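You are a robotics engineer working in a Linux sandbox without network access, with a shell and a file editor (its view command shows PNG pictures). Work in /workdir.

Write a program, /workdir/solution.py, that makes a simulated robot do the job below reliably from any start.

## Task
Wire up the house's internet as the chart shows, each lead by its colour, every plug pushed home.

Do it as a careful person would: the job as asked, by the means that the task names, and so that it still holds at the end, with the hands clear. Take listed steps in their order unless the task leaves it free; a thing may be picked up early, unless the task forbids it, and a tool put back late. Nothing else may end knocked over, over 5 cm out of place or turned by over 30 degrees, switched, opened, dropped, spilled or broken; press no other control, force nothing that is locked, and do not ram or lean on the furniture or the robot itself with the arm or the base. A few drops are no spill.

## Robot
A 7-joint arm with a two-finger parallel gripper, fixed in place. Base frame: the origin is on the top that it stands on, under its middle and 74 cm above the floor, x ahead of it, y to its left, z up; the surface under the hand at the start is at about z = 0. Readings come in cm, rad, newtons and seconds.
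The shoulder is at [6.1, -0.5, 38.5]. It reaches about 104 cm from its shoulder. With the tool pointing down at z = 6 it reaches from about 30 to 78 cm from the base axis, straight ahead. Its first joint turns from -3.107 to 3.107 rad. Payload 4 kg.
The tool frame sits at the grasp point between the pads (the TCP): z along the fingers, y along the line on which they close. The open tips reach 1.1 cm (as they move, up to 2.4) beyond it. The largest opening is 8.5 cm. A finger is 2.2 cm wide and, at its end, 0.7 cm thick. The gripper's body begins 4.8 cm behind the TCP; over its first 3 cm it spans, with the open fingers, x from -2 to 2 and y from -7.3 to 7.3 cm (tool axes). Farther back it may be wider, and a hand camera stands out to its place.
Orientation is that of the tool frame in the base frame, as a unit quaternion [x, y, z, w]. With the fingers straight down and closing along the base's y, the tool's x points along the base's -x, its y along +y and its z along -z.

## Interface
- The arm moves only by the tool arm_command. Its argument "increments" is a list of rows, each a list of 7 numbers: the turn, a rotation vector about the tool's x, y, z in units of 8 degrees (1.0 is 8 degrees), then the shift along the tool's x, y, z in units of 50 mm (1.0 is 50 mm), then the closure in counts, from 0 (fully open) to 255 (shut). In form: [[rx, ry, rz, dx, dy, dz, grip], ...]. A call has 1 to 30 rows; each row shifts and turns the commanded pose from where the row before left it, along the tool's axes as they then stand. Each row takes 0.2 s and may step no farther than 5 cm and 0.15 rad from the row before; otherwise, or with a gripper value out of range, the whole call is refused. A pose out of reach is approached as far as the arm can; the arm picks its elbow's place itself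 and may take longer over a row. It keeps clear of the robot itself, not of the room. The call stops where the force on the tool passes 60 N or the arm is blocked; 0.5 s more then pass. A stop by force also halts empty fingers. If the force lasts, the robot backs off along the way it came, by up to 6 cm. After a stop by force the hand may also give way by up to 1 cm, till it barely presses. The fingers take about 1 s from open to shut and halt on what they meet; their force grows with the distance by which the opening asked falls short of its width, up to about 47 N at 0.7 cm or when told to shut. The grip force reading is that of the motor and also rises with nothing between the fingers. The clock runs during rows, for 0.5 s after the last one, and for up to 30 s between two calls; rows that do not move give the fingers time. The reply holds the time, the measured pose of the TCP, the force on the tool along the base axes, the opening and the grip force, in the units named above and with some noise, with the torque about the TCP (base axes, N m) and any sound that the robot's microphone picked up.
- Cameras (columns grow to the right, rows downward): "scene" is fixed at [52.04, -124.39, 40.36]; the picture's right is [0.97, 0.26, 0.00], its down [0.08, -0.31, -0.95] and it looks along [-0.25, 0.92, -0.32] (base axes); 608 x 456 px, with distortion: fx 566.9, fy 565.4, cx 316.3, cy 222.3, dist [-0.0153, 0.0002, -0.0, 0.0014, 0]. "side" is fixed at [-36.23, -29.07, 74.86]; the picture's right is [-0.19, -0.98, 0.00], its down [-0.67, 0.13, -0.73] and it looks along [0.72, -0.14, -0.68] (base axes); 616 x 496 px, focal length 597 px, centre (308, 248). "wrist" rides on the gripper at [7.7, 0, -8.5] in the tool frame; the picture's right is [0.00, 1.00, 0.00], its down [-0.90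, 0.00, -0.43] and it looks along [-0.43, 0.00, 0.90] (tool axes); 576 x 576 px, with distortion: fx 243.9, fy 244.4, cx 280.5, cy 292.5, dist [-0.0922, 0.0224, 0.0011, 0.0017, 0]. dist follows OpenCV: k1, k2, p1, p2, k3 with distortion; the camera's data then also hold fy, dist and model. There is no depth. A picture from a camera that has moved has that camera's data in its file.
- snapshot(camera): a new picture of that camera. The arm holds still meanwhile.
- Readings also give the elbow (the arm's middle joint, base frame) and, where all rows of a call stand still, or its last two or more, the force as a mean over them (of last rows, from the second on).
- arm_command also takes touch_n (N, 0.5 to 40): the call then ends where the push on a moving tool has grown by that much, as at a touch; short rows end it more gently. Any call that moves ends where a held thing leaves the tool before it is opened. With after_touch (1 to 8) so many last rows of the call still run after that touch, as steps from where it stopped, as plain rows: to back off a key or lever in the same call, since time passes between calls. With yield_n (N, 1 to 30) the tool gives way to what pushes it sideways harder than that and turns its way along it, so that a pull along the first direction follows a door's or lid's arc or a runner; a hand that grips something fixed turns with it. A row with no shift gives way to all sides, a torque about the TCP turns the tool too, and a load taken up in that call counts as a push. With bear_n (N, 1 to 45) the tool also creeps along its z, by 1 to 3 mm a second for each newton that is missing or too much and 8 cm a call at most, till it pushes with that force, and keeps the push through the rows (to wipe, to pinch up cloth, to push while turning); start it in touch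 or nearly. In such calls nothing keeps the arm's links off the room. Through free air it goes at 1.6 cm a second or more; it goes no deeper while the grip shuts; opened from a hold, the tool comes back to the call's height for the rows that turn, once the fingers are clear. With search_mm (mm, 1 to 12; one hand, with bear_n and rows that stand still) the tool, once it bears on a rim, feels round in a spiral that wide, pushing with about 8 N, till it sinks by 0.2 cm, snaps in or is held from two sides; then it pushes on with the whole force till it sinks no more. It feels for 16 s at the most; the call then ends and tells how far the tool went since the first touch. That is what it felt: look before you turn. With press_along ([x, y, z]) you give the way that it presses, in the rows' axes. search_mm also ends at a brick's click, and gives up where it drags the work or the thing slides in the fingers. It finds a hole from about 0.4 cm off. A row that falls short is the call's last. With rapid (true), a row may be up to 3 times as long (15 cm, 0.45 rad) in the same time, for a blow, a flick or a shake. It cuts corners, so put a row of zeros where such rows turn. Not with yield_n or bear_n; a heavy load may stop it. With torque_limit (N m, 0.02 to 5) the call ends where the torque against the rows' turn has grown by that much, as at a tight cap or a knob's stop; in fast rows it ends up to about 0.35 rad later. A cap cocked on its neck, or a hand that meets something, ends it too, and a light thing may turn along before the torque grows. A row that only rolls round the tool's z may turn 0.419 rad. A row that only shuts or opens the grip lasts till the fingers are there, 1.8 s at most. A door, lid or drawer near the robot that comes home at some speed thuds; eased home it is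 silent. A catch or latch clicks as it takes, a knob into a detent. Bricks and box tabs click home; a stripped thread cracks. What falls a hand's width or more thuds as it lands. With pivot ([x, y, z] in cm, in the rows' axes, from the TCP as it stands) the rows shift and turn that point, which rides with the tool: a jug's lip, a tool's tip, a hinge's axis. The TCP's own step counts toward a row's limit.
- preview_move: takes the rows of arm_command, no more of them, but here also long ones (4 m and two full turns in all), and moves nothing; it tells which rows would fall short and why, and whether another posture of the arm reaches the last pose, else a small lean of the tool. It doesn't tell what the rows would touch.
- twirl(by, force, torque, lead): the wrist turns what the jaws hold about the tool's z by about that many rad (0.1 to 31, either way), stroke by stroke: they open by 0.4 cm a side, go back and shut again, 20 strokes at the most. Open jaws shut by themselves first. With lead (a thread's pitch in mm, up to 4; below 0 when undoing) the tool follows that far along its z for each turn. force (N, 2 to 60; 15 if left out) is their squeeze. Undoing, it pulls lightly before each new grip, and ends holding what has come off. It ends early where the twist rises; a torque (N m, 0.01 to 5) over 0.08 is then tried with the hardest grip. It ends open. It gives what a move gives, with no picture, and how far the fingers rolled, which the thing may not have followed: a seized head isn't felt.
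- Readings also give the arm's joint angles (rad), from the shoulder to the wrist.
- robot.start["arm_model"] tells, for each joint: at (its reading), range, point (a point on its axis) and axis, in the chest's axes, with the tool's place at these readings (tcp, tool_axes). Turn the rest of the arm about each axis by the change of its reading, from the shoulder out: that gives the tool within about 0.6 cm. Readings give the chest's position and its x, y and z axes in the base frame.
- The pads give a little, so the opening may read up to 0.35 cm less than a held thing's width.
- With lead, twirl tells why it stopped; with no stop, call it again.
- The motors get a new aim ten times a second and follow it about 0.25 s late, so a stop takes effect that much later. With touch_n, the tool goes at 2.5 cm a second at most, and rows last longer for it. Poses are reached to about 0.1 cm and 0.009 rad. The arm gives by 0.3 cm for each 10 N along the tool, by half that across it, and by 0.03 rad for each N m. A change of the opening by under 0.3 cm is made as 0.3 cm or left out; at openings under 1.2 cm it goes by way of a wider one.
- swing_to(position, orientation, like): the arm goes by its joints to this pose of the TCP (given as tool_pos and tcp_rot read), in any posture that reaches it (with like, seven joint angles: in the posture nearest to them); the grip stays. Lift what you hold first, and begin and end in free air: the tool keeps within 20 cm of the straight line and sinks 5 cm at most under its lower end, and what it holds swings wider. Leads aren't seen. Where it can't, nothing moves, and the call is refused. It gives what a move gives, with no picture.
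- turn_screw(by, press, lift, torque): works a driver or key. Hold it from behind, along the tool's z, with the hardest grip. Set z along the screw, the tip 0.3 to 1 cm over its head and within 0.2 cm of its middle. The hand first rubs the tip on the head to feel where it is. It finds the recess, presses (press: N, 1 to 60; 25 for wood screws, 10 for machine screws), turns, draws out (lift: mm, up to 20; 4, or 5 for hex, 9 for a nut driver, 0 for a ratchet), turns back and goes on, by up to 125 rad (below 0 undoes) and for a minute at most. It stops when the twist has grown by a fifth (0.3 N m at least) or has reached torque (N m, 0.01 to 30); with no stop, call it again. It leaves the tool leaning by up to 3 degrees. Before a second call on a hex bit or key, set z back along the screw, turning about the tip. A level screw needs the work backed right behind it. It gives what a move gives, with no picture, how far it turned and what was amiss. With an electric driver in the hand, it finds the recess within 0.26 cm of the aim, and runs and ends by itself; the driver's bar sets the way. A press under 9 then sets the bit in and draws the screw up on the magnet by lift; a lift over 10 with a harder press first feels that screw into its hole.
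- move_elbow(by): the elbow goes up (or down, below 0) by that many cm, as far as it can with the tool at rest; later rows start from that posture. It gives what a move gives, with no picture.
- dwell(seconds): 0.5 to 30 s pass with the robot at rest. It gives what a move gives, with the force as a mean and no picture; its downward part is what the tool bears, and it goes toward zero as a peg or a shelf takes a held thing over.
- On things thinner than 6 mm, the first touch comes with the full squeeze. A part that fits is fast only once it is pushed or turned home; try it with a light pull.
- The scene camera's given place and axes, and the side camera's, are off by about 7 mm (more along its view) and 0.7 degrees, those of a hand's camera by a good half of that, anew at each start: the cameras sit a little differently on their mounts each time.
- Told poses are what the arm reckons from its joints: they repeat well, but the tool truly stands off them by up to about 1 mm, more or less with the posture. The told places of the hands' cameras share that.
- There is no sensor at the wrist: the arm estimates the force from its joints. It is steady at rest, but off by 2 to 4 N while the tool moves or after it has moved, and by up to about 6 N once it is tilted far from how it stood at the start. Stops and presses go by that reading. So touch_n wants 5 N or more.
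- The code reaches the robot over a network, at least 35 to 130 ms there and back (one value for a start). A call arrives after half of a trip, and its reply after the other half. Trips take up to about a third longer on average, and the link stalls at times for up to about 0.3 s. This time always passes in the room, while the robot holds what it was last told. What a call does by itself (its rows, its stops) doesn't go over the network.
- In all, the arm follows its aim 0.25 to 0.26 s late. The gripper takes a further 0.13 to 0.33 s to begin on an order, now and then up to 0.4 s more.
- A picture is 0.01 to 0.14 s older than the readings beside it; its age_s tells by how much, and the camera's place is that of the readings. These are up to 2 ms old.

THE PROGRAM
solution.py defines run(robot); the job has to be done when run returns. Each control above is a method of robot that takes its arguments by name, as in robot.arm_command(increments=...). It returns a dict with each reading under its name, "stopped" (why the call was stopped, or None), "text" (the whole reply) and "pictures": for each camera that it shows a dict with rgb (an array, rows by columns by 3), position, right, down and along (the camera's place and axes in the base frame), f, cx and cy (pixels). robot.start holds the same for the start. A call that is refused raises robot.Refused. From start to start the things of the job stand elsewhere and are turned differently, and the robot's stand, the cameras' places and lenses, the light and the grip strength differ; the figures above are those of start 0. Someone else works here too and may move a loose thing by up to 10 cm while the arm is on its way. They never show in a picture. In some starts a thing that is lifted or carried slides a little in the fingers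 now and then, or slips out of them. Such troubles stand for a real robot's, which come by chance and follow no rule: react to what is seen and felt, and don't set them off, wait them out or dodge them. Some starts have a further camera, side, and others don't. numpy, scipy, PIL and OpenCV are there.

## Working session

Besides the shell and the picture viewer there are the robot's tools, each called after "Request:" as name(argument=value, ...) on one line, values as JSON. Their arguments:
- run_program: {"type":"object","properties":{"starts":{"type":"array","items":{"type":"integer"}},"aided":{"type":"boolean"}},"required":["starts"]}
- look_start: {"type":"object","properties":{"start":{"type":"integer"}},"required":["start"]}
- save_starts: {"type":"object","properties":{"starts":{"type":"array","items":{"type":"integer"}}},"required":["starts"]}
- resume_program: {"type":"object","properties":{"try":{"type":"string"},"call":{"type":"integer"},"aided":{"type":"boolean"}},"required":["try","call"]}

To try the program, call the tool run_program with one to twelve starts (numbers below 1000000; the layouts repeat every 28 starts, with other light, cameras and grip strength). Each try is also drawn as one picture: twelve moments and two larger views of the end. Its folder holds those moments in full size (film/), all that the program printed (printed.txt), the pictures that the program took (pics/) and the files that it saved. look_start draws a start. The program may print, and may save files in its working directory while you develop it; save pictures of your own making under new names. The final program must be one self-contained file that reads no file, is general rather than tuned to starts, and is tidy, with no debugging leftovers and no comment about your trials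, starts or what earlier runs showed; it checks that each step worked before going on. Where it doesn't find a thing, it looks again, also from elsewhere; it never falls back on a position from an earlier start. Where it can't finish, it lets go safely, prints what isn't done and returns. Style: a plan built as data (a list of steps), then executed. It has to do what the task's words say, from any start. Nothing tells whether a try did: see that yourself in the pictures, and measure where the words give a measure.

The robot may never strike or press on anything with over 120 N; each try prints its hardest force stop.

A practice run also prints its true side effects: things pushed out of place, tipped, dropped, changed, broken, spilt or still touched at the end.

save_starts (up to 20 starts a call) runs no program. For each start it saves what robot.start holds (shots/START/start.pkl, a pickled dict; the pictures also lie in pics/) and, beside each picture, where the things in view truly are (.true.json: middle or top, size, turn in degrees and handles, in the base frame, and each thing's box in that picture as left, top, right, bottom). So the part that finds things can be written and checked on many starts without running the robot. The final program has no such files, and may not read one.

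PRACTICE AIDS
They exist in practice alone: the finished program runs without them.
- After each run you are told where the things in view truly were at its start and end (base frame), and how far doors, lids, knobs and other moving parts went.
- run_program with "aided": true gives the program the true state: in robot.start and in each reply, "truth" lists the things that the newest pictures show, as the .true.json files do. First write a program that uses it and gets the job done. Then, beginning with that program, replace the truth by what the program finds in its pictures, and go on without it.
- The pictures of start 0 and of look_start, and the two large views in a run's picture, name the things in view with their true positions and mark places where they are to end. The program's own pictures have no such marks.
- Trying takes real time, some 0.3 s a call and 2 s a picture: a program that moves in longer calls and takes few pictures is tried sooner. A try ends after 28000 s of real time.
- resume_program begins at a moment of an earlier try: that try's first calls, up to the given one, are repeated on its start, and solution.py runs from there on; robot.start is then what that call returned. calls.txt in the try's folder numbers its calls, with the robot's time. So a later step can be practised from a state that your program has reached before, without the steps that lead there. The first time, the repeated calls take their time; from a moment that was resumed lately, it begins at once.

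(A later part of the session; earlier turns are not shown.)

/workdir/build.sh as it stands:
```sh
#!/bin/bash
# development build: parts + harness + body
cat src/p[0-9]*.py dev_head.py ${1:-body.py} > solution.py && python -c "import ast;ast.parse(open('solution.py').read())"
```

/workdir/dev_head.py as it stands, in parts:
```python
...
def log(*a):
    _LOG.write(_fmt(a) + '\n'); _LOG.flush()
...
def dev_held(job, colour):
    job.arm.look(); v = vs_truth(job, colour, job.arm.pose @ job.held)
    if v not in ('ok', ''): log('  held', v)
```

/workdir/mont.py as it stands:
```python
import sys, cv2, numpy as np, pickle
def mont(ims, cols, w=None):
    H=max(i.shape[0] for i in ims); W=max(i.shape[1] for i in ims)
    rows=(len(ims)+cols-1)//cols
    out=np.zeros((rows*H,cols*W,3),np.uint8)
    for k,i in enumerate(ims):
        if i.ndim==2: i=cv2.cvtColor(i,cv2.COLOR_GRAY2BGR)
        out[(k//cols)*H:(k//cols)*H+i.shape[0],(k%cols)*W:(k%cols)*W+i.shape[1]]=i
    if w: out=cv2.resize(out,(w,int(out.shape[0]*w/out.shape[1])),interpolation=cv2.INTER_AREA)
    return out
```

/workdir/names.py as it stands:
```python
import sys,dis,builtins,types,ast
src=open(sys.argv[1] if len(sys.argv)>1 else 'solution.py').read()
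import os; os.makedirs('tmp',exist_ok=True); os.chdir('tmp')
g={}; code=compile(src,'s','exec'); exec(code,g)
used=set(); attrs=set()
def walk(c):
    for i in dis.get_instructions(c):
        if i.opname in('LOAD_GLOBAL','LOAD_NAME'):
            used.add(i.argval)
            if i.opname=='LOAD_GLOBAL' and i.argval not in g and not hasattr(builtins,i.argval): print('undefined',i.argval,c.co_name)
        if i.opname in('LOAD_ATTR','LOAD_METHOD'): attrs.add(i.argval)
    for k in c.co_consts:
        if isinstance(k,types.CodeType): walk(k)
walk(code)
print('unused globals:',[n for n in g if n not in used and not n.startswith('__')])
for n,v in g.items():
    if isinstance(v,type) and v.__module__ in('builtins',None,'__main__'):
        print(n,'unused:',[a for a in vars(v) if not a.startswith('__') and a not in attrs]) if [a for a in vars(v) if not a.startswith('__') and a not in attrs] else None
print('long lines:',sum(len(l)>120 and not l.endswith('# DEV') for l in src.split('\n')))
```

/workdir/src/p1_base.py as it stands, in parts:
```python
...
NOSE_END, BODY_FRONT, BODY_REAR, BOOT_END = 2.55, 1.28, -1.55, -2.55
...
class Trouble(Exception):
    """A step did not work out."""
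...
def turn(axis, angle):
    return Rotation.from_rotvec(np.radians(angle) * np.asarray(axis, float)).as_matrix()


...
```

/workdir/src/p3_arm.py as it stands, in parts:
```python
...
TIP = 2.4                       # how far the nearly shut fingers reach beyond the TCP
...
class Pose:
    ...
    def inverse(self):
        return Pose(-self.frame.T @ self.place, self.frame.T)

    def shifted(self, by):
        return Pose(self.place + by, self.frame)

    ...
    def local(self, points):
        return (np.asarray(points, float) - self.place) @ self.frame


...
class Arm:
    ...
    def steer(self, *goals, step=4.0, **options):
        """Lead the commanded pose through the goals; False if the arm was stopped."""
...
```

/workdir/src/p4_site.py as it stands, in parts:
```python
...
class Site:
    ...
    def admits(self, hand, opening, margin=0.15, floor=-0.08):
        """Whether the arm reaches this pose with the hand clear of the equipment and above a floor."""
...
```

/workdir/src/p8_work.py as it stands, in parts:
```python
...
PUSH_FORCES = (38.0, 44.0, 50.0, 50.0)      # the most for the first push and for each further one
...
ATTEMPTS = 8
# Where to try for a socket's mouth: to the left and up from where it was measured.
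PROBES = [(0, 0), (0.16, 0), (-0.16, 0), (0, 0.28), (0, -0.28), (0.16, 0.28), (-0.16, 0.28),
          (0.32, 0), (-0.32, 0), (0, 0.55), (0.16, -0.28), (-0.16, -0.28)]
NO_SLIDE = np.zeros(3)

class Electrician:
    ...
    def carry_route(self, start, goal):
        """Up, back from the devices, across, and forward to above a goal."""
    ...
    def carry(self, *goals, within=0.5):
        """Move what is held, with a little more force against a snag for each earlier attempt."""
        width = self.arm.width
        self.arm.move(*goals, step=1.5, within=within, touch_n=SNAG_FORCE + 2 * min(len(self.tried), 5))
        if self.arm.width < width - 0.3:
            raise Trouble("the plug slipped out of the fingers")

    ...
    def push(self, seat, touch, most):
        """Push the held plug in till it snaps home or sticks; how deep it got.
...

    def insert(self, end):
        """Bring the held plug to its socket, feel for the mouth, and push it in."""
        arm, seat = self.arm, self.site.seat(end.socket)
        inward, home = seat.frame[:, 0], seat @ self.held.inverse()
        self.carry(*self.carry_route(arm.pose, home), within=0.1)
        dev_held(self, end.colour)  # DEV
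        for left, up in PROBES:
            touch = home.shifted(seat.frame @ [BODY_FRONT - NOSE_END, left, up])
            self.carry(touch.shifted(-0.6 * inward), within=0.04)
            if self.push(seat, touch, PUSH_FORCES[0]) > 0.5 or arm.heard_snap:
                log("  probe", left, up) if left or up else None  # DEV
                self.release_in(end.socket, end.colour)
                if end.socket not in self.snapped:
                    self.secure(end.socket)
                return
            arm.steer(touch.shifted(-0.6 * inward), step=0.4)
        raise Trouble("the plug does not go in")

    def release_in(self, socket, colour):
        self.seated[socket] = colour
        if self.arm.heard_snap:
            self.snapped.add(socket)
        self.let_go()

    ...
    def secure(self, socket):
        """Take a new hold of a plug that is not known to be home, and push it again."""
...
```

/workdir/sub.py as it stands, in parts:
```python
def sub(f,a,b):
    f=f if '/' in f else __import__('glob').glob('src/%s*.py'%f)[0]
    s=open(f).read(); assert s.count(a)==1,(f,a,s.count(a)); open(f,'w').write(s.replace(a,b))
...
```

```bash
cd /workdir && cat src/p5_leads.py src/p2_row.py
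```

```text
# ------------------------------------------------------------------ seeing the leads

# Tints as log(red / green) and log(blue / green) beside the table's wood.  Each is a line
# through its looks in glare, in plain light, in the table's glow and at a blurred edge.
TINTS = {"wood": [(-0.11, 0.19), (0.03, -0.07), (-0.15, -0.02)],
         "grey": [(-0.28, 0.50), (-0.24, 0.41)],
         "blue": [(-0.45, 0.72), (-0.80, 1.05)],
         "green": [(-0.55, 0.12), (-1.00, -0.08), (-0.60, -0.40), (-0.60, -0.05)],
         "red": [(0.45, 0.35), (0.90, 0.25), (0.65, 0.00)],
         "yellow": [(-0.20, -0.38), (-0.05, -1.20), (0.02, -0.65)]}
COLOURS = [name for name in TINTS if name != "wood"]


def block(rear, front, width, height):
    return np.array([(x, y * width / 2, z * height / 2)
                     for x in (rear, front) for y in (-1, 1) for z in (-1, 1)])


def ring(x, width):
    angles = np.radians(np.arange(0, 360, 30))
    return np.c_[np.full(12, x), width / 2 * np.cos(angles), width / 2 * np.sin(angles)]


BODY_SHAPE = block(BODY_REAR, BODY_FRONT, PLUG_WIDTH - 0.06, PLUG_HEIGHT - 0.06)
NOSE_SHAPE = block(BODY_FRONT, NOSE_END, 1.17, 0.8)
BOOT_SHAPE = np.r_[ring(BODY_REAR, BOOT_WIDTH + 0.05), ring(BOOT_END, 0.66)]
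STAND_SHAPE = np.array([(x, y, z) for x in (-14, 16) for y in (-13, 25) for z in (0, 10)], float)
STUB_SHAPE = np.r_[ring(BOOT_END, CABLE_WIDTH), ring(BOOT_END - 1.0, CABLE_WIDTH)]


def tint_of(view):
    red, green, blue = cv2.split(np.log(cv2.GaussianBlur(view.rgb.astype(np.float32), (0, 0), 0.6) + 6))
    return np.dstack([red - green, blue - green]), np.exp(np.maximum(red, green))


def distance_to_line(points, line):
    line, distances = np.array(line, np.float32), []
    for start, span in zip(line, np.diff(line, axis=0)):
        share = np.clip((points - start) @ span / (span @ span), 0, 1)
        distances.append(np.linalg.norm(points - start - share[..., None] * span, axis=-1))
    return np.min(distances, axis=0)


def hull_mask(view, points):
    mask = np.zeros(view.rgb.shape[:2], np.uint8)
    ahead = points[(points - view.place) @ view.axes[:, 2] > 1.0]
    if len(ahead) > 2:
        cv2.fillConvexPoly(mask, cv2.convexHull(view.project(ahead).round().astype(np.int32)), 1)
    return mask > 0


def finger_shapes(opening):
    """Convex pieces of the two fingers, in the tool frame."""
    outline = hand_outline(opening)
    pieces = []
    for side in (-1, 1):
        own = outline[(outline[:, 1] * side > 0) & (np.abs(outline[:, 0]) < 2)]
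        pad = np.array([(x, side * opening / 2, z) for x in (-1.1, 1.1) for z in (TIP, -2.0)])
        pieces.append(np.r_[own, pad])
    return pieces


class Sight:
    """A hand's picture sorted by colour."""

    def __init__(self, view, hand, opening, site):
        self.view = view
        tint, light = tint_of(view)
        if site.wood is None:
            table = site.pose.points(plane_grid(0, heading(0), heading(90), range(-25, 40), range(-25, -2)))
            site.wood = np.nanmedian(view.sample(np.dstack([tint, light]), table, np.nan), axis=(0, 1))
        tint = tint - site.wood[:2]
        nearest = np.argmin([distance_to_line(tint, line) for line in TINTS.values()], axis=0)
        masks = {name: nearest == i for i, name in enumerate(TINTS)}
        fingers = np.any([hull_mask(view, hand.points(piece)) for piece in finger_shapes(opening)], axis=0)
        devices = np.any([hull_mask(view, shape) for shape in site.device_shapes()], axis=0)
        rim = ndimage.binary_dilation(masks["blue"], iterations=2)
        pale = devices | hull_mask(view, STAND_SHAPE) | (cv2.blur(view.rgb[..., 1], (3, 3)) > 238)
        masks["grey"] &= ~rim & ~pale & (light > 0.17 * site.wood[2])

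        def soft(mask):
            return cv2.GaussianBlur(mask.astype(np.float32), (0, 0), 0.7)

        self.colour = {name: soft(masks[name] & ~fingers) for name in COLOURS}
        self.fingers, self.devices, self.pale = soft(fingers), soft(devices), soft(pale)

    def others(self, colour):
        """Where the other bright leads show."""
        return np.clip(sum(self.colour[name] for name in COLOURS if name not in (colour, "grey")), 0, 1)

    def hidden(self, colour):
        """Where something else may lie over a lead of this colour, or look like it."""
        return np.clip(self.others(colour) + self.fingers + (self.pale if colour == "grey" else 0), 0, 1)

    def at(self, image, points, outside=0.0):
        points = np.asarray(points)
        flat = points.reshape(-1, 3)
        padded = np.resize(flat, (-(-len(flat) // 256), 256, 3))
        return self.view.sample(image, padded, outside).ravel()[:len(flat)].reshape(points.shape[:-1])


def plug_pattern(yaw, cell):
    """Weights on a patch of the table: positive where a plug with its cable shows, negative round it."""
    steps = np.arange(-round(5 / cell), round(5 / cell) + 1) * cell
    x, y, _ = np.moveaxis(plane_grid(0, heading(0), heading(90), steps, steps) @ level_frame(yaw), -1, 0)

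    def share(rear, front, inner, outer):
        area = (x > rear) & (x < front) & (np.abs(y) >= inner) & (np.abs(y) < outer)
        return area / area.sum()

    pattern = (0.55 * share(BODY_REAR + 0.1, BODY_FRONT - 0.1, 0.3, 0.75)
               + 0.15 * share(BOOT_END, BODY_FRONT, 0, 0.3) + 0.3 * share(-4.4, BOOT_END, 0, 0.25)
               - 0.5 * share(-1.5, 2.5, 1.3, 2.0) - 0.4 * share(-3.6, -2.0, 0.7, 1.3)
               - 0.3 * share(2.9, 4.0, 0, 0.8))
    return pattern.astype(np.float32)


def spot_plugs(sights, site, colour, seated):
    """Loose plugs of one colour on the table, the likeliest first: (score, pose)."""
    cell = 0.2
    along, inward = np.arange(-50, 56, cell), np.arange(-38, 9, cell)
    grid = site.pose.points(plane_grid(0.85 * UP, heading(0), heading(90), along, inward))
    shown, weight = 0.0, 1e-3
    for sight in sights:
        hidden = np.maximum(sight.hidden(colour), sight.devices)
        for plug in seated:
            hidden = np.maximum(hidden, hull_mask(sight.view, plug.points(block(-3.0, NOSE_END, 2.2, 2.0))))
        trust = (1 - sight.view.sample(hidden, grid, 1.0)) / np.linalg.norm(grid - sight.view.place, axis=2) ** 3
        shown = shown + 3e4 * trust * sight.view.sample(sight.colour[colour], grid)
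        weight = weight + 3e4 * trust
    shown = (shown / weight).astype(np.float32)
    yaws = np.arange(0, 360, 10)
    scores = np.array([cv2.filter2D(shown, -1, plug_pattern(yaw, cell)) for yaw in yaws])
    best, found = scores.max(axis=0), []
    best[site.clearance(grid) < 0.5] = 0
    while len(found) < 4 and best.max() > 0.3:
        row, column = np.unravel_index(best.argmax(), best.shape)
        frame = site.pose.frame @ level_frame(yaws[scores[:, row, column].argmax()])
        plug = Pose(np.r_[grid[row, column, :2], PLUG_HEIGHT / 2], frame)
        found.append((float(best[row, column]), plug))
        x, y, _ = np.moveaxis(plug.local(grid), -1, 0)
        best[(np.abs(x) < 3.5) & (np.abs(y) < 1.5)] = 0
    return found


def depth_inside(view, shape, pixels):
    """How many pixels deep these pixels lie in the outline of a convex shape."""
    corners = view.project(shape)
    corners = corners[cv2.convexHull(corners.astype(np.float32), returnPoints=False)[:, 0]]
    edges = np.roll(corners, -1, axis=0) - corners
    normals = np.c_[-edges[:, 1], edges[:, 0]] / (np.linalg.norm(edges, axis=1, keepdims=True) + 1e-9)
    return (pixels @ normals.T - (corners * normals).sum(axis=1)).min(axis=1)


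def fit_plug(sights, colour, guess, slack):
    """The plug's pose whose outline fits the pictures, and the share of its body that shows there.

    slack tells how far it may be from the guess along and about its own axes.
    """
    slack = np.asarray(slack, float)

    def pose_of(x):
        return guess @ Pose(x[:3], Rotation.from_rotvec(np.radians(x[3:6])).as_matrix())

    def patches_round(plug, margin):
        patches = []
        for sight in sights:
            around = plug.points(block(BOOT_END - 0.9, NOSE_END + margin, 1.6 + 2 * margin, 1.4 + margin))
            rows, columns = np.nonzero(hull_mask(sight.view, around))
            own = sight.colour[colour][rows, columns]
            metal = np.maximum(own, sight.colour["grey"][rows, columns])
            patches.append((sight.view, np.c_[columns, rows], own, metal, 1 - sight.hidden(colour)[rows, columns],
                            1 - sight.pale[rows, columns]))
        return patches

    def layers(view, plug, pixels, swell, blur):
        return [0.5 + 0.5 * np.tanh((depth_inside(view, plug.points(shape), pixels) + swell) / blur)
                for shape in (BODY_SHAPE, BOOT_SHAPE, STUB_SHAPE, NOSE_SHAPE)]

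    def errors(x, patches, blur):
        plug, parts = pose_of(x), [2 * x[:6] / slack, [2 * x[6] / 0.4]]
        for view, pixels, own, metal, known, plain in patches:
            body, boot, stub, nose = layers(view, plug, pixels, x[6], blur)
            painted = np.maximum(np.maximum(body, boot), stub)
            nose = nose * (1 - painted)
            parts.append(known * (painted - own) * (1 - nose if colour == "grey" else 1))
            parts.append(0.4 * known * plain * (painted + nose - metal))
        return np.concatenate(parts)

    x = np.zeros(7)
    for margin, blur in ((1.2, 3.0), (0.6, 1.0)):
        patches = patches_round(pose_of(x), margin)
        x = least_squares(errors, x, args=(patches, blur), x_scale=[0.1] * 3 + [2.0] * 3 + [0.5],
                          ftol=1e-4, max_nfev=25).x
    plug, shared, either = pose_of(x), 0.0, 1e-6
    for view, pixels, own, _, known, _ in patches:
        body, boot, stub, nose = layers(view, plug, pixels, x[6], 1.0)
        painted = np.maximum(np.maximum(body, boot), stub)
        known = known * (1 - nose * (1 - painted))
        shared += (known * np.minimum(painted, own)).sum()
        either += (known * np.maximum(painted, own)).sum()
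    return plug, shared / either


def top_edges():
    """The edges round the upper face of the body and of the nose, in halves."""
    def halves(*corners):
        return [(start + (end - start) * a, start + (end - start) * b)
                for start, end in zip(np.array(corners), np.array(corners[1:]))
                for a, b in ((0.1, 0.5), (0.5, 0.9))]

    y, z = PLUG_WIDTH / 2 - 0.04, PLUG_HEIGHT / 2 - 0.03
    rear, front = BODY_REAR + 0.04, BODY_FRONT - 0.03
    body = halves((rear, y, z), (front, y, z), (front, -y, z), (rear, -y, z), (rear, y, z))
    nose = halves((1.7, 0.57, 0.38), (2.5, 0.57, 0.38), (2.5, -0.57, 0.38), (1.7, -0.57, 0.38))
    return np.array(body + nose)


def sharpen_plug(sights, colour, guess, slack):
    """Refine a plug's pose on the sharp edges of its upper faces."""
    edges, slack = top_edges(), np.asarray(slack, float)
    steps = np.arange(-5, 5.01, 0.25)
    layers = [(sight, np.sqrt(sight.view.rgb.astype(np.float32)), sight.others(colour)) for sight in sights]

    def pose_of(x):
        return guess @ Pose(x[:3], Rotation.from_rotvec(np.radians(x[3:6])).as_matrix())

    def edge_marks(sight, image, covered, plug, spread):
        ends = sight.view.project(plug.points(edges))
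        normals = unit(ends[:, 1] - ends[:, 0])[:, ::-1] * [1, -1]
        line = ends[:, :1] + (ends[:, 1:] - ends[:, :1]) * np.linspace(0, 1, 8)[:, None]
        grid = (line[:, :, None] + steps[:, None] * normals[:, None, None]).astype(np.float32)
        grid = grid.reshape(-1, len(steps), 2)
        profiles = cv2.remap(image, grid, None, cv2.INTER_CUBIC).reshape(len(edges), 8, len(steps), 3)
        slope = ndimage.gaussian_filter1d(profiles.mean(axis=1), 2.0, axis=1, order=1)
        strength = np.linalg.norm(slope, axis=2) * 4
        best = np.argmax(strength * np.exp(-0.5 * (steps / spread) ** 2), axis=1)
        for _ in range(4):
            near = np.clip(best[:, None] + [-1, 0, 1], 0, len(steps) - 1)
            best = near[np.arange(len(edges)), np.take_along_axis(strength, near, 1).argmax(axis=1)]
        weights = np.clip(strength[np.arange(len(edges)), best] / 0.8, 0, 1)
        weights *= 1 - sight.at(covered, plug.points(edges.mean(axis=1)), 1.0)
        return sight.view, ends.mean(axis=1) + steps[best, None] * normals, normals, weights

    def errors(x, marks):
        middles = pose_of(x).points(edges.mean(axis=1))
        return np.concatenate([0.3 * x / slack, *[
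            weights * ((view.project(middles) - pixels) * normals).sum(axis=1)
            for view, pixels, normals, weights in marks]])

    x = np.zeros(6)
    for spread in (2.5, 1.5, 1.0):
        marks = [edge_marks(*layer, pose_of(x), spread) for layer in layers]
        x = least_squares(errors, x, args=(marks,), loss="cauchy", f_scale=0.5, x_scale=slack).x
    return pose_of(x)


def top_fit(sight, colour, seat, gaps):
    """How well the ends and the colour of a plug's top fit a picture, if it stands out by these gaps."""
    image = cv2.GaussianBlur(np.sqrt(sight.view.rgb.astype(np.float32)), (0, 0), 0.7)
    way = unit(np.diff(sight.view.project(seat.points([[0, 0, 0], [1, 0, 0]])), axis=0)[0])
    slope = np.linalg.norm(cv2.Sobel(image, -1, 1, 0, scale=way[0] / 8)
                           + cv2.Sobel(image, -1, 0, 1, scale=way[1] / 8), axis=2)

    def mean_at(values, xs):
        top = np.array([(x, y, PLUG_HEIGHT / 2 - 0.03) for x in xs for y in (-0.3, -0.1, 0.1, 0.3)])
        return sight.at(values, seat.points(top - gaps[:, None, None] * [1, 0, 0])).mean(axis=1)

    rear, front = (np.tanh(mean_at(slope, [x]) / 0.6) for x in (BODY_REAR + 0.04, BODY_FRONT - 0.03))
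    own = np.maximum(sight.colour[colour], sight.pale) if colour == "grey" else sight.colour[colour]
    beyond = 0.0 if colour == "grey" else mean_at(own, [BODY_FRONT + 0.2, BODY_FRONT + 0.4])
    return rear + front + 2 * mean_at(own, np.linspace(BODY_REAR, BODY_FRONT - 0.2, 6)) - beyond


def seat_gap(sights, colour, seat):
    """How far a plug stands out from being home in its socket, or None if it is not there."""
    gaps = np.arange(-0.1, 1.3, 0.04)
    fits = [top_fit(sight, colour, seat, gaps) for sight in sights]
    gap = gaps[np.argmax(np.mean(fits, axis=0) - 0.1 * np.abs(gaps))]
    spine = seat.points([(x - gap, 0, 0.2) for x in np.linspace(BOOT_END - 0.5, BODY_FRONT - 0.5, 20)])
    own = np.array([sight.at(sight.colour[colour], spine) for sight in sights])
    known = 1 - np.array([sight.at(sight.hidden(colour), spine, 1.0) for sight in sights])
    return float(gap) if (own * known).sum() > 0.6 * known.sum() else None


def trace_cable(sights, colour, plug, length=16.0, step=0.5):
    """Points along a plug's cable from its boot on, as far as the pictures show it."""
    images = [(sight, np.maximum(cv2.GaussianBlur(sight.colour[colour], (0, 0), 1.2),
                                 0.45 * sight.hidden(colour))) for sight in sights]
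    bends = np.array([(side, up) for side in np.linspace(-0.24, 0.24, 7) for up in (-0.1, 0.0, 0.1)])
    offsets = lattice([0.0], np.linspace(-0.6, 0.6, 7), np.linspace(-0.6, 0.6, 3))
    paths = plug.points(offsets + [BOOT_END, 0, 0])[:, None]
    ways = np.tile(-plug.frame[:, 0], (len(paths), 1))
    totals, marks = -2.0 * np.sum(offsets ** 2, axis=1), np.zeros((len(paths), 0))
    for _ in range(round(length / step)):
        sides = unit(np.cross(UP, ways))
        onward = unit(ways[:, None] + bends[:, :1] * sides[:, None] + bends[:, 1:] * UP).reshape(-1, 3)
        parent = np.repeat(np.arange(len(ways)), len(bends))
        ends = paths[parent, -1] + step * onward
        ends[:, 2] = np.clip(ends[:, 2], CABLE_WIDTH / 2, 9.0)
        onward = unit(ends - paths[parent, -1])
        shown = np.average([sight.at(image, ends, 0.45) for sight, image in images], axis=0,
                           weights=[np.linalg.norm(ends - sight.view.place, axis=1) ** -4 for sight in sights])
        scores = totals[parent] + shown - 2.5 * np.sum((onward - ways[parent]) ** 2, axis=1)
        order = np.argsort(-scores)
        _, distinct = np.unique(np.c_[ends * 8, onward * 8][order].round(), axis=0, return_index=True)
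        kept = order[np.sort(distinct)[:120]]
        paths = np.concatenate([paths[parent[kept]], ends[kept, None]], axis=1)
        ways, totals, marks = onward[kept], scores[kept], np.c_[marks[parent[kept]], shown[kept]]
    return paths[0, :np.argmax(np.cumsum(np.r_[0, marks[0] - 0.55])) + 1]


# ------------------------------------------------------------------ finding the devices

@dataclass
class Front:
    """Where a device stands: the foot of its front's middle, and the way a plug goes in."""
    box: Box
    foot: np.ndarray
    yaw: float
    match: float = 0.0

    @property
    def inward(self):
        return heading(self.yaw)

    @property
    def right(self):
        return heading(self.yaw - 90)

    def socket(self, label):
        return self.foot + self.box.sockets[label] * self.right + SOCKET_Z * UP


def front_drawing(box, cell):
    """The lettering and the sockets on a device's front, in cells of this size."""
    fine = 0.025
    sheet = np.zeros((round((box.height - 1.0) / fine), round((box.width - 0.6) / fine)), np.float32)

    def stamp(shape, place, z, width, height):
        w, h = round(width / fine), round(height / fine)
        x = round(sheet.shape[1] / 2 + (place - width / 2) / fine)
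        y = round((box.height - 0.4 - z - height / 2) / fine)
        sheet[y:y + h, x:x + w] = cv2.resize(shape, (w, h), interpolation=cv2.INTER_AREA)

    def lettering(text):
        page = np.zeros((120, 100 * len(text)), np.uint8)
        cv2.putText(page, text, (10, 100), cv2.FONT_HERSHEY_SIMPLEX, 3, 1, 12)
        x, y, w, h = cv2.boundingRect(page)
        return page[y:y + h, x:x + w].astype(np.float32)

    stamp(lettering(box.title[0]), box.title[1], box.title[2], 4.7, 0.85)
    for label, place in box.sockets.items():
        stamp(lettering(label), place, 5.12, 0.87 * len(label), 1.2 if label.isdigit() else 0.88)
        opening = np.ones((42, 58), np.float32)
        if box.dark:
            opening[3:-3, 3:-3] = -0.1
            stamp(0.5 * opening, place, SOCKET_Z, 1.46, 1.06)
        else:
            stamp(opening, place, SOCKET_Z, 1.35, 0.97)
    sheet = cv2.resize(sheet, None, fx=fine / cell, fy=fine / cell, interpolation=cv2.INTER_AREA)
    return cv2.GaussianBlur(sheet if box.dark else -sheet, (0, 0), 0.9)


def match_front(view, guess, reach, swing, cell):
    """The place near a guess at which the device's front best fits the picture."""
    box = guess.box
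    drawing = front_drawing(box, cell)
    grey = view.rgb.astype(np.float32).mean(2)
    slack = round(reach / cell)
    columns = (np.arange(drawing.shape[1] + 2 * slack) - (drawing.shape[1] - 1) / 2 - slack) * cell
    rows = (np.arange(drawing.shape[0]) + 0.5) * cell

    def local_detail(image):
        return image - cv2.GaussianBlur(image, (0, 0), 1.0 / cell)

    drawing = local_detail(drawing)
    best = Front(box, guess.foot, guess.yaw, -1.0)
    for yaw in guess.yaw + np.linspace(-swing, swing, 5 if swing else 1):
        for depth in np.arange(-reach, reach + 1e-6, 1.5 * cell):
            trial = Front(box, guess.foot + depth * guess.inward, yaw)
            if (trial.foot - view.place) @ trial.inward < 3:
                continue
            grid = plane_grid(trial.foot + (box.height - 0.4) * UP, trial.right, -UP, columns, rows)
            seen = local_detail(view.sample(grey, grid, float(grey.mean())))
            trial.match, x, _ = peak(cv2.matchTemplate(seen, drawing, cv2.TM_CCOEFF_NORMED))
            if trial.match > best.match:
                trial.foot = trial.foot + (x - slack) * cell * trial.right
                best = trial
    return best


def row_guesses(view, count=5):
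    """Places within reach where a dark box stands between two pale ones: (foot, yaw)."""
    size = 220
    cells = np.arange(size) - size / 2
    red, _, blue = cv2.split(cv2.GaussianBlur(view.rgb.astype(np.float32), (0, 0), 1.0) + 1)
    bright = np.percentile(red, 75)
    dark = np.clip((0.6 - red / bright) / 0.2, 0, 1)
    bluish = blue / red
    timber = np.percentile(bluish, 20)
    pale = (1 - dark) * np.clip((bluish / timber - 1.25) / 0.3, 0, 1)
    wood = (1 - dark) * (1 - pale)

    def footprint(image, heights):
        return np.min([view.sample(image, plane_grid(z * UP, heading(0), heading(90), cells, cells))
                       for z in heights], axis=0)

    dark, pale = footprint(dark, (1.5, 4.0, 6.5)), footprint(pale, (1.5, 4.0, 6.5))
    wood = footprint(wood, (0.0,))
    distance = np.hypot(cells[None, :], cells[:, None])
    in_reach = ((distance > 25) & (distance < 80)).astype(np.float32)
    found = []
    for yaw in range(0, 360, 4):
        grid = (plane_grid(0, heading(yaw - 90), heading(yaw), cells, cells) + size / 2).astype(np.float32)

        def filled(image, width, depth):
            return cv2.blur(cv2.remap(image, grid[..., 0], grid[..., 1], cv2.INTER_LINEAR), (width, depth))

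        score = in_reach * np.roll(filled(wood, 56, 8), 10, axis=0)
        for box in BOXES.values():
            fill = filled(dark if box.dark else pale, round(box.width) - 2, 5)
            score = score * (0.05 + np.roll(fill, -round(box.place), axis=1))
        best, x, y = peak(score)
        middle = (x - size / 2) * heading(yaw - 90) + (y - size / 2) * heading(yaw)
        found.append((best, middle - BOX_DEPTH / 2 * heading(yaw), float(yaw)))
    kept = []
    for _, foot, yaw in sorted(found, key=lambda item: -item[0]):
        if all(abs(wrap(yaw - other)) > 7 or np.linalg.norm(foot - place) > 6 for place, other in kept):
            kept.append((foot, yaw))
    return kept[:count]


def row_at(foot, yaw):
    return {name: Front(box, foot + box.place * heading(yaw - 90), yaw) for name, box in BOXES.items()}


def find_row(view):
    """About where a picture from afar shows the row: the router's foot and yaw, or None."""
    for guess in row_guesses(view):
        fronts = [match_front(view, front, 5.0, 6.0, 0.2) for front in row_at(*guess).values()]
        fronts = [front for front in fronts if front.match > 0.48]
        if len(fronts) >= 2:
            line = fronts[-1].foot - fronts[0].foot
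            if abs(np.linalg.norm(line) - (fronts[-1].box.place - fronts[0].box.place)) < 2.0:
                feet = [front.foot - front.box.place * unit(line) for front in fronts]
                return np.mean(feet, axis=0), yaw_of(line) + 90
    return None


def place_row(view, guess):
    """The router's foot and yaw from a near picture of all three devices, or None.

    The row's length tells its distance better than the camera's tilt does.
    """
    fronts = [match_front(view, front, 9.0, 6.0, 0.2) for front in row_at(*guess).values()]
    line = fronts[-1].foot - fronts[0].foot
    scale = (fronts[-1].box.place - fronts[0].box.place) / np.linalg.norm(line)
    feet = [view.place + scale * (front.foot - view.place) - front.box.place * unit(line) for front in fronts]
    if min(front.match for front in fronts) < 0.4 or abs(scale - 1) > 0.1 or np.ptp(feet, axis=0).max() > 1.0:
        return None
    return np.mean(feet, axis=0) * [1, 1, 0], yaw_of(line) + 90


def socket_drawing(dark, cell):
    def rectangle(width, height):
        across = np.clip((width / 2 - np.abs(np.arange(-38, 39) * cell)) / cell + 0.5, 0, 1)
        down = np.clip((height / 2 - np.abs(np.arange(-33, 34) * cell)) / cell + 0.5, 0, 1)
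        return np.outer(down, across).astype(np.float32)

    drawing = rectangle(1.46, 1.08) - 1.2 * rectangle(1.3, 0.92) if dark else -rectangle(1.35, 0.97)
    return cv2.GaussianBlur(drawing, (0, 0), 1.6)


def sight_sockets(view, front, reach):
    """The empty sockets that a close picture shows: label to place on the device's front."""
    cell = 0.025
    drawing = socket_drawing(front.box.dark, cell)
    grey = view.rgb.astype(np.float32).mean(2)
    slack = round(reach / cell)
    columns, rows = ((np.arange(n + 2 * slack) - (n - 1) / 2 - slack) * cell for n in drawing.shape[::-1])
    seen = {}
    for label in front.box.sockets:
        socket = front.socket(label)
        sight = socket - view.place
        pixel = view.project(socket)
        if (np.linalg.norm(sight) > 28 or unit(sight) @ front.inward < 0.4
                or not np.all((pixel > 25) & (pixel < np.array(grey.shape[::-1]) - 25))):
            continue
        patch = view.sample(grey, plane_grid(socket, front.right, -UP, columns, rows))
        match, x, y = peak(cv2.matchTemplate(patch, drawing, cv2.TM_CCOEFF_NORMED))
        if match > (0.55 if front.box.dark else 0.9) and 0 < min(x, y) and max(x, y) < 2 * slack:
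            seen[label] = socket + (x - slack) * cell * front.right - (y - slack) * cell * UP
    return seen


def adjust(views, fronts, mount, reach):
    """Fit the devices' places and the hand camera's mounting to many views; also lists the sockets seen."""
    sightings = [(view, name, label, view.remount(mount).project(place))
                 for view in views for name, front in fronts.items()
                 for label, place in sight_sockets(view.remount(mount), front, reach).items()]

    def unpack(x):
        return {name: Front(front.box, np.array([x[7 + 3 * i], x[8 + 3 * i], x[6]]), x[9 + 3 * i])
                for i, (name, front) in enumerate(fronts.items())}

    def errors(x):
        row = unpack(x)
        for view in views:
            view.remount(x[:6])
        line = yaw_of(row["rooms"].foot - row["modem"].foot) + 90
        misses = [view.project(row[name].socket(label)) - pixel for view, name, label, pixel in sightings]
        beliefs = [x[:3] / 0.4, x[3:6] / 0.008, [x[6] / 0.05],
                   [wrap(front.yaw - line) / 0.15 for front in row.values()],
                   *[(row[name].foot - front.foot)[:2] / 3.0 for name, front in fronts.items()]]
        return np.concatenate([*misses, 0.3 * np.concatenate(beliefs)])

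    start = np.r_[mount, 0.0, np.ravel([[*front.foot[:2], front.yaw] for front in fronts.values()])]
    fit = least_squares(errors, start, loss="soft_l1", f_scale=0.4, x_scale="jac")
    misses = np.linalg.norm(errors(fit.x)[:2 * len(sightings)].reshape(-1, 2), axis=1)
    seen = [(name, label) for miss, (_, name, label, _) in zip(misses, sightings) if miss < 1.0]
    return unpack(fit.x), fit.x[:6], seen
```

```bash
cd /workdir && ls runs | tail -40 && grep -h "probe" runs/01[6-9]*/log.txt runs/02*/log.txt | sort | uniq -c; cat lg.sh sumy.py; cat t_tilt.py
```

```text
013_start12
014_start0
014_start1
014_start12
014_start13
014_start15
014_start2
014_start20
014_start23
014_start25
014_start3
014_start7
014_start9
015_start15
016_start0
016_start1
016_start3
016_start9
017_start12
018_start3
019_start3
020_start3
021_start12
022_start10
022_start14
022_start16
022_start17
022_start18
022_start19
022_start21
022_start22
022_start24
022_start4
022_start5
022_start8
023_start5
024_start19
025_start5
026_start19
027_start10
      1   probe -0.16 0
      1   probe 0 -0.28
      1   probe 0 0.28
      1   probe 0.16 0
      1   probe 0.16 0.28
# usage: lg.sh run [from-regex] [n lines]
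grep -v -e elbow -e ' -> ' -e 'move\] out' -e 'heard: snap$' -e 'inspect.* 0\.[01].* ok' -e 'inspect.* -0\..* ok' runs/$1/log.txt | python -c "
import sys,re
t=sys.stdin.read()
t=re.sub(r'\n  ends (\d+) (.*)',lambda m:' ov'+m.group(1)+' '+re.sub(r'[\[\] ]|\.0\b','',m.group(2)),t)
t=re.sub(r'\n  for (\w+)',r' ->\1',t); t=re.sub(r'\n  (plug|cover|grip|took|spot|tug|held|felt|push|probe|phantom|moved|traced|secure|unwind)',r' | \1',t)
t=re.sub(r'(?<=\d)\.0\b','',t).replace(', ',',').replace('out of reach,approached as far as the arm can','OOR').replace('(1 is at the shoulder)','').replace(' way 0 ',' ').replace('the ','').replace(' arm_]',']').replace('arm was stopped on its way: stopped in row','STOP').replace(': force on tool changed by as much as was','')
t=re.sub(r' q 0\.9\d* ok','',t); t=re.sub(r'\n    \[\d+\] stopped in row \d+: touch','',t)
L=t.split('\n'); a=next((i for i,l in enumerate(L) if re.search(sys.argv[1],l)),0)
print('\n'.join(l[:300] for l in L[a:a+int(sys.argv[2])]))" "${2:-.}" "${3:-200}"
# usage: sumy.py NNN  -> one line per start
import sys,glob,re,collections
for d in sorted(glob.glob('runs/%s_*'%sys.argv[1]),key=lambda d:int(d.split('start')[1])):
    try: L=open(d+'/log.txt').read().split('\n')
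    except Exception as e: print(d,e); continue
    att=collections.Counter(l.split()[0] for l in L if re.match(r'(grey|blue|red|green|yellow) t',l))
    tr=collections.Counter(re.sub(r'[\[:].*','',l[10:]).strip()[4:34] for l in L if 'TROUBLE' in l)
    end=[l for l in L if l.startswith(('END','FATAL'))]
    print(d[5:], ' '.join(e[:60] for e in end), ' '.join('%s%d'%(k[:4],v) for k,v in att.items()), dict(tr))
from ds import *
import re
ims=[]
for d in sorted(sum([glob.glob('runs/%s_*'%a) for a in sys.argv[1:]],[])):
    if 'start21' in d: continue
    r=Run(d); t=open(d+'/log.txt').read(); out=[]
    parts=re.split(r'^(\w+) t \d+ snap (\d+).*$',t,flags=re.M)[1:]
    A=[(parts[i],int(parts[i+1]),parts[i+2]) for i in range(0,len(parts),3)]
    for k,(c,s,txt) in enumerate(A):
        m=re.search(r'grip (\d+) (\w+) in',txt)
        if not m: continue
        e=A[k+1][1] if k+1<len(A) else len(r.snaps)
        for i in range(s,e):
            sn=r.snaps[i]; hand=Pose(np.array(sn['tool'][0],float),Rotation.from_quat(sn['tool'][1]).as_matrix())
            T=[x for x in sn['truth'] or [] if x['name']==c+' plug' and x['centre'][2]>5.5]
            if T and sn['width']<1.8:
                x=T[0]; n=len(re.findall(r'  push ',txt)); bad='does not go' in txt
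                out.append('%s%d%s'%('B' if m.group(2)=='boot' else '',x['tilt']-90,'!!' if bad else '(%d)'%n if n else ''))
                if bad or n>1: print(d[9:],c,m.group(1),re.search(r'plug (.*?) q',txt).group(1),'->',r.site.pose.local(np.array(x['centre'])).round(2),x['yaw']-r.site.yaw+90,x['tilt'],x['size'],x['foot_top_z'],'w',sn['width'])
                break
    print(d[9:],' '.join(out))
```

```bash
cd /workdir && cat > /tmp/e1.py <<'EOF'
from sub import *
sub('p8','''# Where to try for a socket's mouth: to the left and up from where it was measured.
PROBES = [(0, 0), (0.16, 0), (-0.16, 0), (0, 0.28), (0, -0.28), (0.16, 0.28), (-0.16, 0.28),
          (0.32, 0), (-0.32, 0), (0, 0.55), (0.16, -0.28), (-0.16, -0.28)]
''','''# A plug may sit askew in the fingers: how far to the left and up its nose may be.
PROBES = [(0, 0), (0, -0.28), (0, 0.28), (-0.16, 0), (0.16, 0), (0, 0.56), (0, -0.56)]
''')
EOF
cat body_t.py | head -60; cat sub.py
```

```text
FR={'modem': ([25.859112354574727, 1.763307077760178, -0.07553490519302862], 135.01583185292364), 'router': ([39.600455008067115, 15.502519703547513, -0.07553490519302862], 135.04030954930997), 'rooms': ([57.60349785785921, 33.525302054969124, -0.07553490519302862], 135.0417638303028)}
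def run(robot):
    robot=Spy(robot); job=Electrician(robot); arm=job.arm
    site=job.site=Site({k:Front(BOXES[k],np.array(v[0]),v[1]) for k,v in FR.items()})
    def st(t): print(t,site.pose.local(arm.pose.place).round(1),np.round(arm.joints,2),arm.text[-150:].replace(chr(10),' '))
    st('start')
    hub=site.hand(2,-20,34)
    p=Pose(hub.place,arm.pose.frame); arm.steer(p); st('up')
    try: arm.swing(hub); st('swung')
    except robot.Refused as e: print('refused',e)
    # flip on purpose and unwind again
    for like in ([0,0.4,0,1.4,-3,-1.3,1.7],):
        try:
            arm.read(robot.swing_to(position=hub.place.tolist(),orientation=Rotation.from_matrix(hub.frame).as_quat().tolist(),like=like)); st('flipped')
            arm.swing(hub); st('swung')
        except robot.Refused as e: print('refused',e)
def sub(f,a,b):
    f=f if '/' in f else __import__('glob').glob('src/%s*.py'%f)[0]
    s=open(f).read(); assert s.count(a)==1,(f,a,s.count(a)); open(f,'w').write(s.replace(a,b))
def cut(f,a,b,new):
    f=f if '/' in f else __import__('glob').glob('src/%s*.py'%f)[0]
    s=open(f).read(); i=s.index(a); j=s.index(b,i) if b else len(s); open(f,'w').write(s[:i]+new+s[j:])
```

```bash
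cd /workdir && cat >> /tmp/e1.py <<'EOF'
cut('p8','    def insert(self, end):','    def release_in(','''    def insert(self, end):
        """Bring the held plug to its socket, feel for the mouth, and push it in."""
        arm, seat = self.arm, self.site.seat(end.socket)
        inward, pivot = seat.frame[:, 0], self.held.local([0, 0, TIP - 0.4]) * [1, 0, 0]
        self.carry(*self.carry_route(arm.pose, seat @ self.held.inverse()), within=0.1)
        dev_held(self, end.colour)  # DEV
        for left, up in PROBES:
            spin = turn([0, -1, 0], np.degrees(up / (NOSE_END - pivot[0])))
            home = seat @ (self.held @ Pose(pivot - spin @ pivot + [0, left, 0], spin)).inverse()
            touch = home.shifted((BODY_FRONT - NOSE_END) * inward)
            if up and not self.site.admits(home, arm.width):
                continue
            self.carry(touch.shifted(-0.6 * inward), within=0.04)
            if self.push(seat, touch, PUSH_FORCES[0]) > 0.5 or arm.heard_snap:
                log("  probe", left, up) if left or up else None  # DEV
                self.release_in(end.socket, end.colour)
                if end.socket not in self.snapped:
                    self.secure(end.socket)
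                return
            arm.steer(touch.shifted(-0.6 * inward), step=0.4)
        raise Trouble("the plug does not go in")

''')
EOF
PYTHONPATH=. python /tmp/e1.py && ./build.sh && python names.py; python sumy.py 022; ./lg.sh 022_start5 | cut -c1-260 | head -60
```

```text
unused globals: ['run', '_tm']
long lines: 10
022_start4 END seated 10 snapped 10 True t 1046.5 snaps 150 yell3 blue5 red3 grey3 gree3 {'arm met resistance on its way': 1, 'plug does not go in': 1}
022_start5 END seated 10 snapped 10 True t 1202.1 snaps 185 yell4 blue3 red4 grey7 gree5 {'plug does not go in': 1, 'fingers met something on their': 4}
022_start8 END seated 10 snapped 10 True t 757.7 snaps 133 yell3 blue3 red4 grey2 gree2 {}
022_start10 END seated 10 snapped 10 True t 1013.3 snaps 150 yell2 blue4 red6 grey2 gree3 {'arm met resistance on its way': 1, 'plug does not go in': 1}
022_start14 END seated 10 snapped 10 True t 1047.6 snaps 173 yell9 blue2 red4 grey3 gree3 {'plug is not where it was seen': 2}
022_start16 END seated 10 snapped 10 True t 985.6 snaps 158 yell2 blue3 red6 grey3 gree4 {'plug does not go in': 1, 'arm met resistance on its way': 1}
022_start17 END seated 10 snapped 10 True t 775.5 snaps 133 yell3 blue3 red4 grey2 gree2 {}
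022_start18 END seated 10 snapped 10 True t 813.8 snaps 136 grey3 yell2 red4 blue3 gree3 {}
022_start19 END seated 10 snapped 10 True t 938.0 snaps 138 yell3 red4 blue3 grey2 gree3 {'plug does not go in': 1}
022_start21 END seated 8 snapped 8 True t 3064.4 snaps 505 yell2 blue26 grey2 red18 gree3 {'arm met resistance on its way': 8, 'e is no free place for the plu': 1, 'loose plugs are not to be seen': 13, 'plug has not stayed in its soc': 11, 'fingers closed on nothing': 1}
022_start22 END seated 10 snapped 10 True t 779.1 snaps 131 yell3 blue2 red3 grey2 gree4 {'arm met resistance on its way': 1}
022_start24 END seated 10 snapped 10 True t 827.0 snaps 138 yell2 blue3 red5 grey2 gree3 {'fingers met something on their': 1}
  ends 2 [[-3,-5],[5,-5]] 
yellow t 40 snap 15 call 37 ASIDE ov2 -3,-5,5,-5 ->LAN | plug [-2.6,-5,0.7] [1,-0,0] | grip 0 body SHIFT cost 1.6   | spot [-17.6,-12] -25 c 1.08 ov2 2,-8,-18,-12
yellow t 81 snap 21 call 65  ov2 2,-8,-18,-12 ->WAN | plug [2.3,-8.1,0.8] [-24,2,1] | cover 0.05 | grip 31 body SHIFT cost 2.49 way 0.12   | spot [3.8,-10.5] -25 c 0.39
yellow t 111 snap 25 call 87  ov2 -19,-12,4,-10 ->WAN | plug [3.6,-10.4,0.8] [-26,3,2] | grip 0 body in cost 0.25   ov2 17,-5,25,-7
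blue t 161 snap 34 call 130  ov2 17,-5,25,-7 ->102 | plug [24.8,-7.3,0.6] [-17,1,-0] q 0.89 TRUE d=[-0.14,-0.11,0.16] yaw-0 tilt90 | grip 0 body in cost 0  
blue t 214 snap 43 call 178 ASIDE ov2 16,-3 ->1 | plug [16.5,-3.3,0.7] [-13,1,-1] q 0.86 ok | grip 26 body SHIFT cost 1.6   | spot [4.5,-12] -25 c 0.94
red t 258 snap 51 call 215 ASIDE ov2 39,-9,31,-7 ->3 | plug [31,-7.2,0.7] [-14,2,-2] | grip 41 boot SHIFT cost 2.1   | spot [32.5,-15] -25 c 0.77
grey t 298 snap 59 call 249  ov2 0,-5,9,-6 ->106 | plug [9,-6.2,0.7] [-5,0,2] q 0.85 ok | grip 20 boot in cost 1.16   | push 0.17 12  | push -0.09 13  | push 0.17 12  | push -0.1 13  | push 0.13 12  | push -0.15 10  | push -0.12 13  | push -0.13 14  | push -0.
  TROUBLE plug does not go in [33.4,-5.7,5.2] | spot [24.8,-10.5] 0 c 0.97
grey t 463 snap 64 call 380  ov2 27,-8,7,-5 ->106 | plug [26.6,-8.2,0.7] [-13,3,-0] q 0.88 TRUE d=[-0.14,-0.05,0.2] yaw+0 tilt87 | grip 22 boot in cost 1.51   | held TRUE d=[-0.14,-0.01,0.17] yaw-1 tilt91
grey t 514 snap 71 call 421  ov2 7,-6 ->4 | plug [7.3,-6,0.8] [46,1,-2] | grip 8 body in cost 0.16 way 0.01  
  TROUBLE fingers met something on their way down [7.9,-6.7,3.9]
grey t 541 snap 77 call 447  | unwind [-1.38,1.13,-0.81,1.32,0.69,1.13,-1.05] ov2 7,-6 ->4 | plug [7.3,-6,0.8] [47,1,-2] | grip 0 body in cost 0.33 way 0.02  
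  TROUBLE fingers met something on their way down [8.2,-6.6,3.9]
grey t 575 snap 83 call 479  ov2 7,-6 ->4 | plug [7.3,-6,0.7] [49,1,-4] q 0.89 ok | grip 3 body in cost 0.61  
  TROUBLE fingers met something on their way down [8.4,-6.9,4]
grey t 602 snap 89 call 505  ov2 7,-6 ->4 | plug [7.5,-6,0.7] [51,0,-3] q 0.9 TRUE d=[-0.18,-0.02,0.05] yaw+1 tilt90 | grip 1 body in cost 0.96 way 0.04  
  TROUBLE fingers met something on their way down [8.2,-6.6,3.9]
grey t 629 snap 95 call 532  | unwind [-1.35,1.13,-0.78,1.3,0.66,1.14,-0.95] ov2 7,-6 ->4 | plug [7.6,-6,0.7] [51,0,-3] | grip 9 body in cost 1.15  
blue t 690 snap 106 call 585  ov2 11,-3 ->1 | plug [11.1,-3.2,0.8] [14,6,-2] q 0.89 TRUE d=[-0.09,-0.15,0.03] yaw+1 tilt85 | grip 0 body in cost 0.01  
red t 741 snap 114 call 626  ov2 32,-14,37,-12 ->3 | plug [32.2,-14.2,0.7] [-18,2,-1] | grip 20 boot in cost 1.16  
red t 796 snap 120 call 661  ov2 30,-13 ->101 | plug [29.6,-12.7,0.8] [-59,1,5] | cover 0.1 | grip [-12.5,0.3] cable SHIFT cost 2.5   | tug [-10,-10] to [18,-21] c 1.29
red t 832 snap 125 call 687  ov2 18,-18 ->101 | plug [18.2,-18.2,0.6] [-64,2,0] q 0.93 TRUE d=[0.08,-0.07,0.16] yaw-1 tilt90 | grip 0 body in cost 0.03  
green t 889 snap 136 call 737  ov2 -22,-11,-15,-15 ->104 | plug [-14.6,-14.3,0.8] [-27,1,2] | cover 0.31 | grip 28 body SHIFT cost 1.78 slide [1.4 1.4]  | spot [-10.2,-13.5] -25 c 0.56
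green t 925 snap 141 call 764  ov2 -22,-10,-10,-14 ->104 | plug [-10.3,-13.5,0.8] [-25,1,1] | cover 0.23 | grip 0 body in cost 0.43 slide [1.4 1.4] 
green t 987 snap 148 call 805  ov2 -7,-12 ->2 | plug [-7.5,-12.6,0.9] [82,3,-2] | cover 0.42 | grip 28 body SHIFT cost 1.78 slide [-1.9  0.5]  | spot [5.6,-22.5] 25 c 1.64
green t 1032 snap 154 call 834  ov2 7,-19 ->2 | plug [7.2,-18.7,0.7] [65,0,-4] | cover 0.37 | grip [-7.5,-0.3] cable SHIFT cost 2.3   | tug [5,-6] to [13,-23] c 1.28
green t 1066 snap 159 call 860  ov2 12,-26 ->2 | plug [11.9,-26.2,0.8] [85,6,-10] | grip 0 body in cost 0.25   | push 1.37 31 snap
yellow t 1132 snap 169 call 911  ov2 -8,-9 ->LAN | plug [-8.3,-9.2,0.7] [9,1,-1] q 0.89 ok | grip 8 body in cost 0.11   | held TRUE d=[0.18,-0.07,0.02] yaw+0 tilt90
  inspect red 3 0.02 TRUE d=[-0.1,-0.19,0.03] yaw+2 tilt90
END seated 10 snapped 10 True t 1202.1 snaps 185
```

```bash
cd /workdir && cat ds.py | head -40; cat tops.py; grep -n -B2 -A3 "fingers met" runs/022_start5/log.txt | cut -c1-220 | head -30; ls runs/022_start5 runs/022_start5/film
```

```text
import pickle,glob,os,sys,json,time
from mont import mont
exec(''.join(open(f).read() for f in sorted(glob.glob('src/p[0-9]*.py'))))
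class Run:
    def __init__(s,d):
        s.d=d=sorted(glob.glob('runs/'+d))[-1] if not d.startswith('runs') else d
        s.rec=pickle.load(open(d+'/rec.pkl','rb')); s.notes=s.rec['notes']; s.snaps=s.rec['snaps']
        s.files=[f for f in sorted(glob.glob(d+'/pics/*.png'),key=lambda f:int(os.path.basename(f).split('_')[0])) if not os.path.basename(f).startswith('000')]
        st=[n for n in s.notes if n['kind']=='site']
        s.mount=np.zeros(6)
        if st:
            s.mount=st[0]['mount']; s.site=Site({k:Front(BOXES[k],*v) for k,v in st[0]['fronts'].items()})
    def view(s,i):
        p=dict(s.snaps[i]['pic']); p['rgb']=cv2.imread(s.files[i])[:,:,::-1].copy(); return View(p).remount(s.mount)
    def of(s,kind): return [n for n in s.notes if n['kind']==kind]
def crop(v,c,r=45,z=2,img=None):
    x,y=np.round(v.project(c)).astype(int); im=v.rgb[:,:,::-1] if img is None else img
    im=cv2.copyMakeBorder(np.ascontiguousarray(im),300,300,300,300,0)
    return cv2.resize(im[y+300-r:y+300+r,x+300-r:x+300+r],None,fx=z,fy=z,interpolation=cv2.INTER_CUBIC)
def label(im,t): cv2.putText(im,str(t),(3,14),0,.5,(255,0,255),1); return im
def _sight(r,i):
    s=r.snaps[i]; hand=Pose(np.array(s['tool'][0],float),Rotation.from_quat(s['tool'][1]).as_matrix())
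    return Sight(r.view(i),hand,s['width'],r.site)
Run.sight=_sight
PAL={'yellow':(0,220,240),'green':(0,200,0),'red':(0,0,255),'blue':(255,80,0),'grey':(200,200,200)}
def painted(s):
    im=sum(s.colour[c][...,None]*np.array(PAL[c]) for c in COLOURS)+s.fingers[...,None]*np.array([60,0,60])+s.devices[...,None]*np.array([0,40,40])
    return np.clip(im,0,255).astype(np.uint8)
def outline(im,v,plug,col=(255,0,255),z=1,o=(0,0)):
    for sh in (BODY_SHAPE,BOOT_SHAPE,NOSE_SHAPE):
        p=((v.project(plug.points(sh))-o+.5)*z-.5); cv2.polylines(im,[cv2.convexHull((p*16).astype(np.int32))],True,col,1,cv2.LINE_AA,4)
    return im
def cropfit(v,plug,r=42,z=2,img=None):
    o=np.round(v.project(plug.place))-r
    return outline(crop(v,plug.place,r,z,img),v,plug,z=z,o=o)
def ypr(p): return np.round(Rotation.from_matrix(p.frame).as_euler('ZYX',degrees=True),1)
def log(*a): print(*[np.round(x,2) if isinstance(x,(np.ndarray,float)) else x for x in a])
def note(*a,**k): pass
def trace(*a,**k): pass
# usage: tops.py "[(run,[snap idx of first overview,...])]" : stitched top views at the start of attempts
from ds import *
import re
def top(r,idx,z=0.6,cell=0.2):
    al,inw=np.arange(-36,52,cell),np.arange(7,-33,-cell)
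    g=r.site.pose.points(plane_grid(z*UP,heading(0),heading(90),al,inw)); best=np.full(g.shape[:2],1e9); out=np.zeros(g.shape,np.uint8)
    for i in idx:
        v=r.view(i); d=np.linalg.norm(g-v.place,axis=2); ok=v.sample(np.ones(v.rgb.shape[:2],np.float32),g)>.99
        m=ok&(d<best); out[m]=v.sample(v.rgb,g)[m]; best[m]=d[m]
    out=np.clip(out*(200/np.percentile(out,85)),0,255).astype(np.uint8)
    return np.ascontiguousarray(out[:,:,::-1])
def attempts(r):
    t=open(r.d+'/log.txt').read()
    return [(m.group(1),int(m.group(2))) for m in re.finditer(r'^(\w+) t \d+ snap (\d+)',t,re.M)]
if __name__=='__main__':
    ims=[]
    for d,ks in eval(sys.argv[1]):
        r=Run(d); A=attempts(r)+[('end',len(r.snaps)-1)]
        for k in ks:
            c,i=A[k]; idx=[i]
            if c!='end':
                hi=lambda j: j<len(r.snaps) and r.snaps[j]['pic']['position'][2]>27.5
                while hi(i): i+=1
                idx=[]
                while i>0 and hi(i-1): i-=1; idx.append(i)
            ims.append(label(top(r,[j for j in idx if j<len(r.snaps)],cell=float(sys.argv[3]) if len(sys.argv)>3 else .2),'%s #%d %s'%(d[9:],k,c)))
    cv2.imwrite('tmp/a.png',mont(ims,int(sys.argv[2]) if len(sys.argv)>2 else 3))
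72-  grip 8 body in cost 0.16 way 0.01  
73-    [441 arm_] stopped in row 11: touch
74:  TROUBLE the fingers met something on their way down [7.9, -6.7, 3.9]
75-grey t 541 snap 77 call 447 
76-  unwind [-1.38, 1.13, -0.81, 1.32, 0.69, 1.13, -1.05]
77-  ends 2 [[7.0, -6.0]] 
--
80-  grip 0 body in cost 0.33 way 0.02  
81-    [473 arm_] stopped in row 12: touch
82:  TROUBLE the fingers met something on their way down [8.2, -6.6, 3.9]
83-grey t 575 snap 83 call 479 
84-  ends 2 [[7.0, -6.0]] 
85-  for 4
--
87-  grip 3 body in cost 0.61 way 0.0  
88-    [499 arm_] stopped in row 11: touch
89:  TROUBLE the fingers met something on their way down [8.4, -6.9, 4.0]
90-grey t 602 snap 89 call 505 
91-  ends 2 [[7.0, -6.0]] 
92-  for 4
--
94-  grip 1 body in cost 0.96 way 0.04  
95-    [526 arm_] stopped in row 11: touch
96:  TROUBLE the fingers met something on their way down [8.2, -6.6, 3.9]
97-grey t 629 snap 95 call 532 
98-  unwind [-1.35, 1.13, -0.78, 1.3, 0.66, 1.14, -0.95]
99-  ends 2 [[7.0, -6.0]] 
runs/022_start5:
calls.txt
film
film.png
log.txt
pics
printed.txt
rec.pkl
solution.py

runs/022_start5/film:
00_0s.png
01_36s.png
02_86s.png
03_122s.png
04_199s.png
05_284s.png
06_433s.png
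07_599s.png
08_740s.png
09_869s.png
10_1078s.png
11_1202s.png
```

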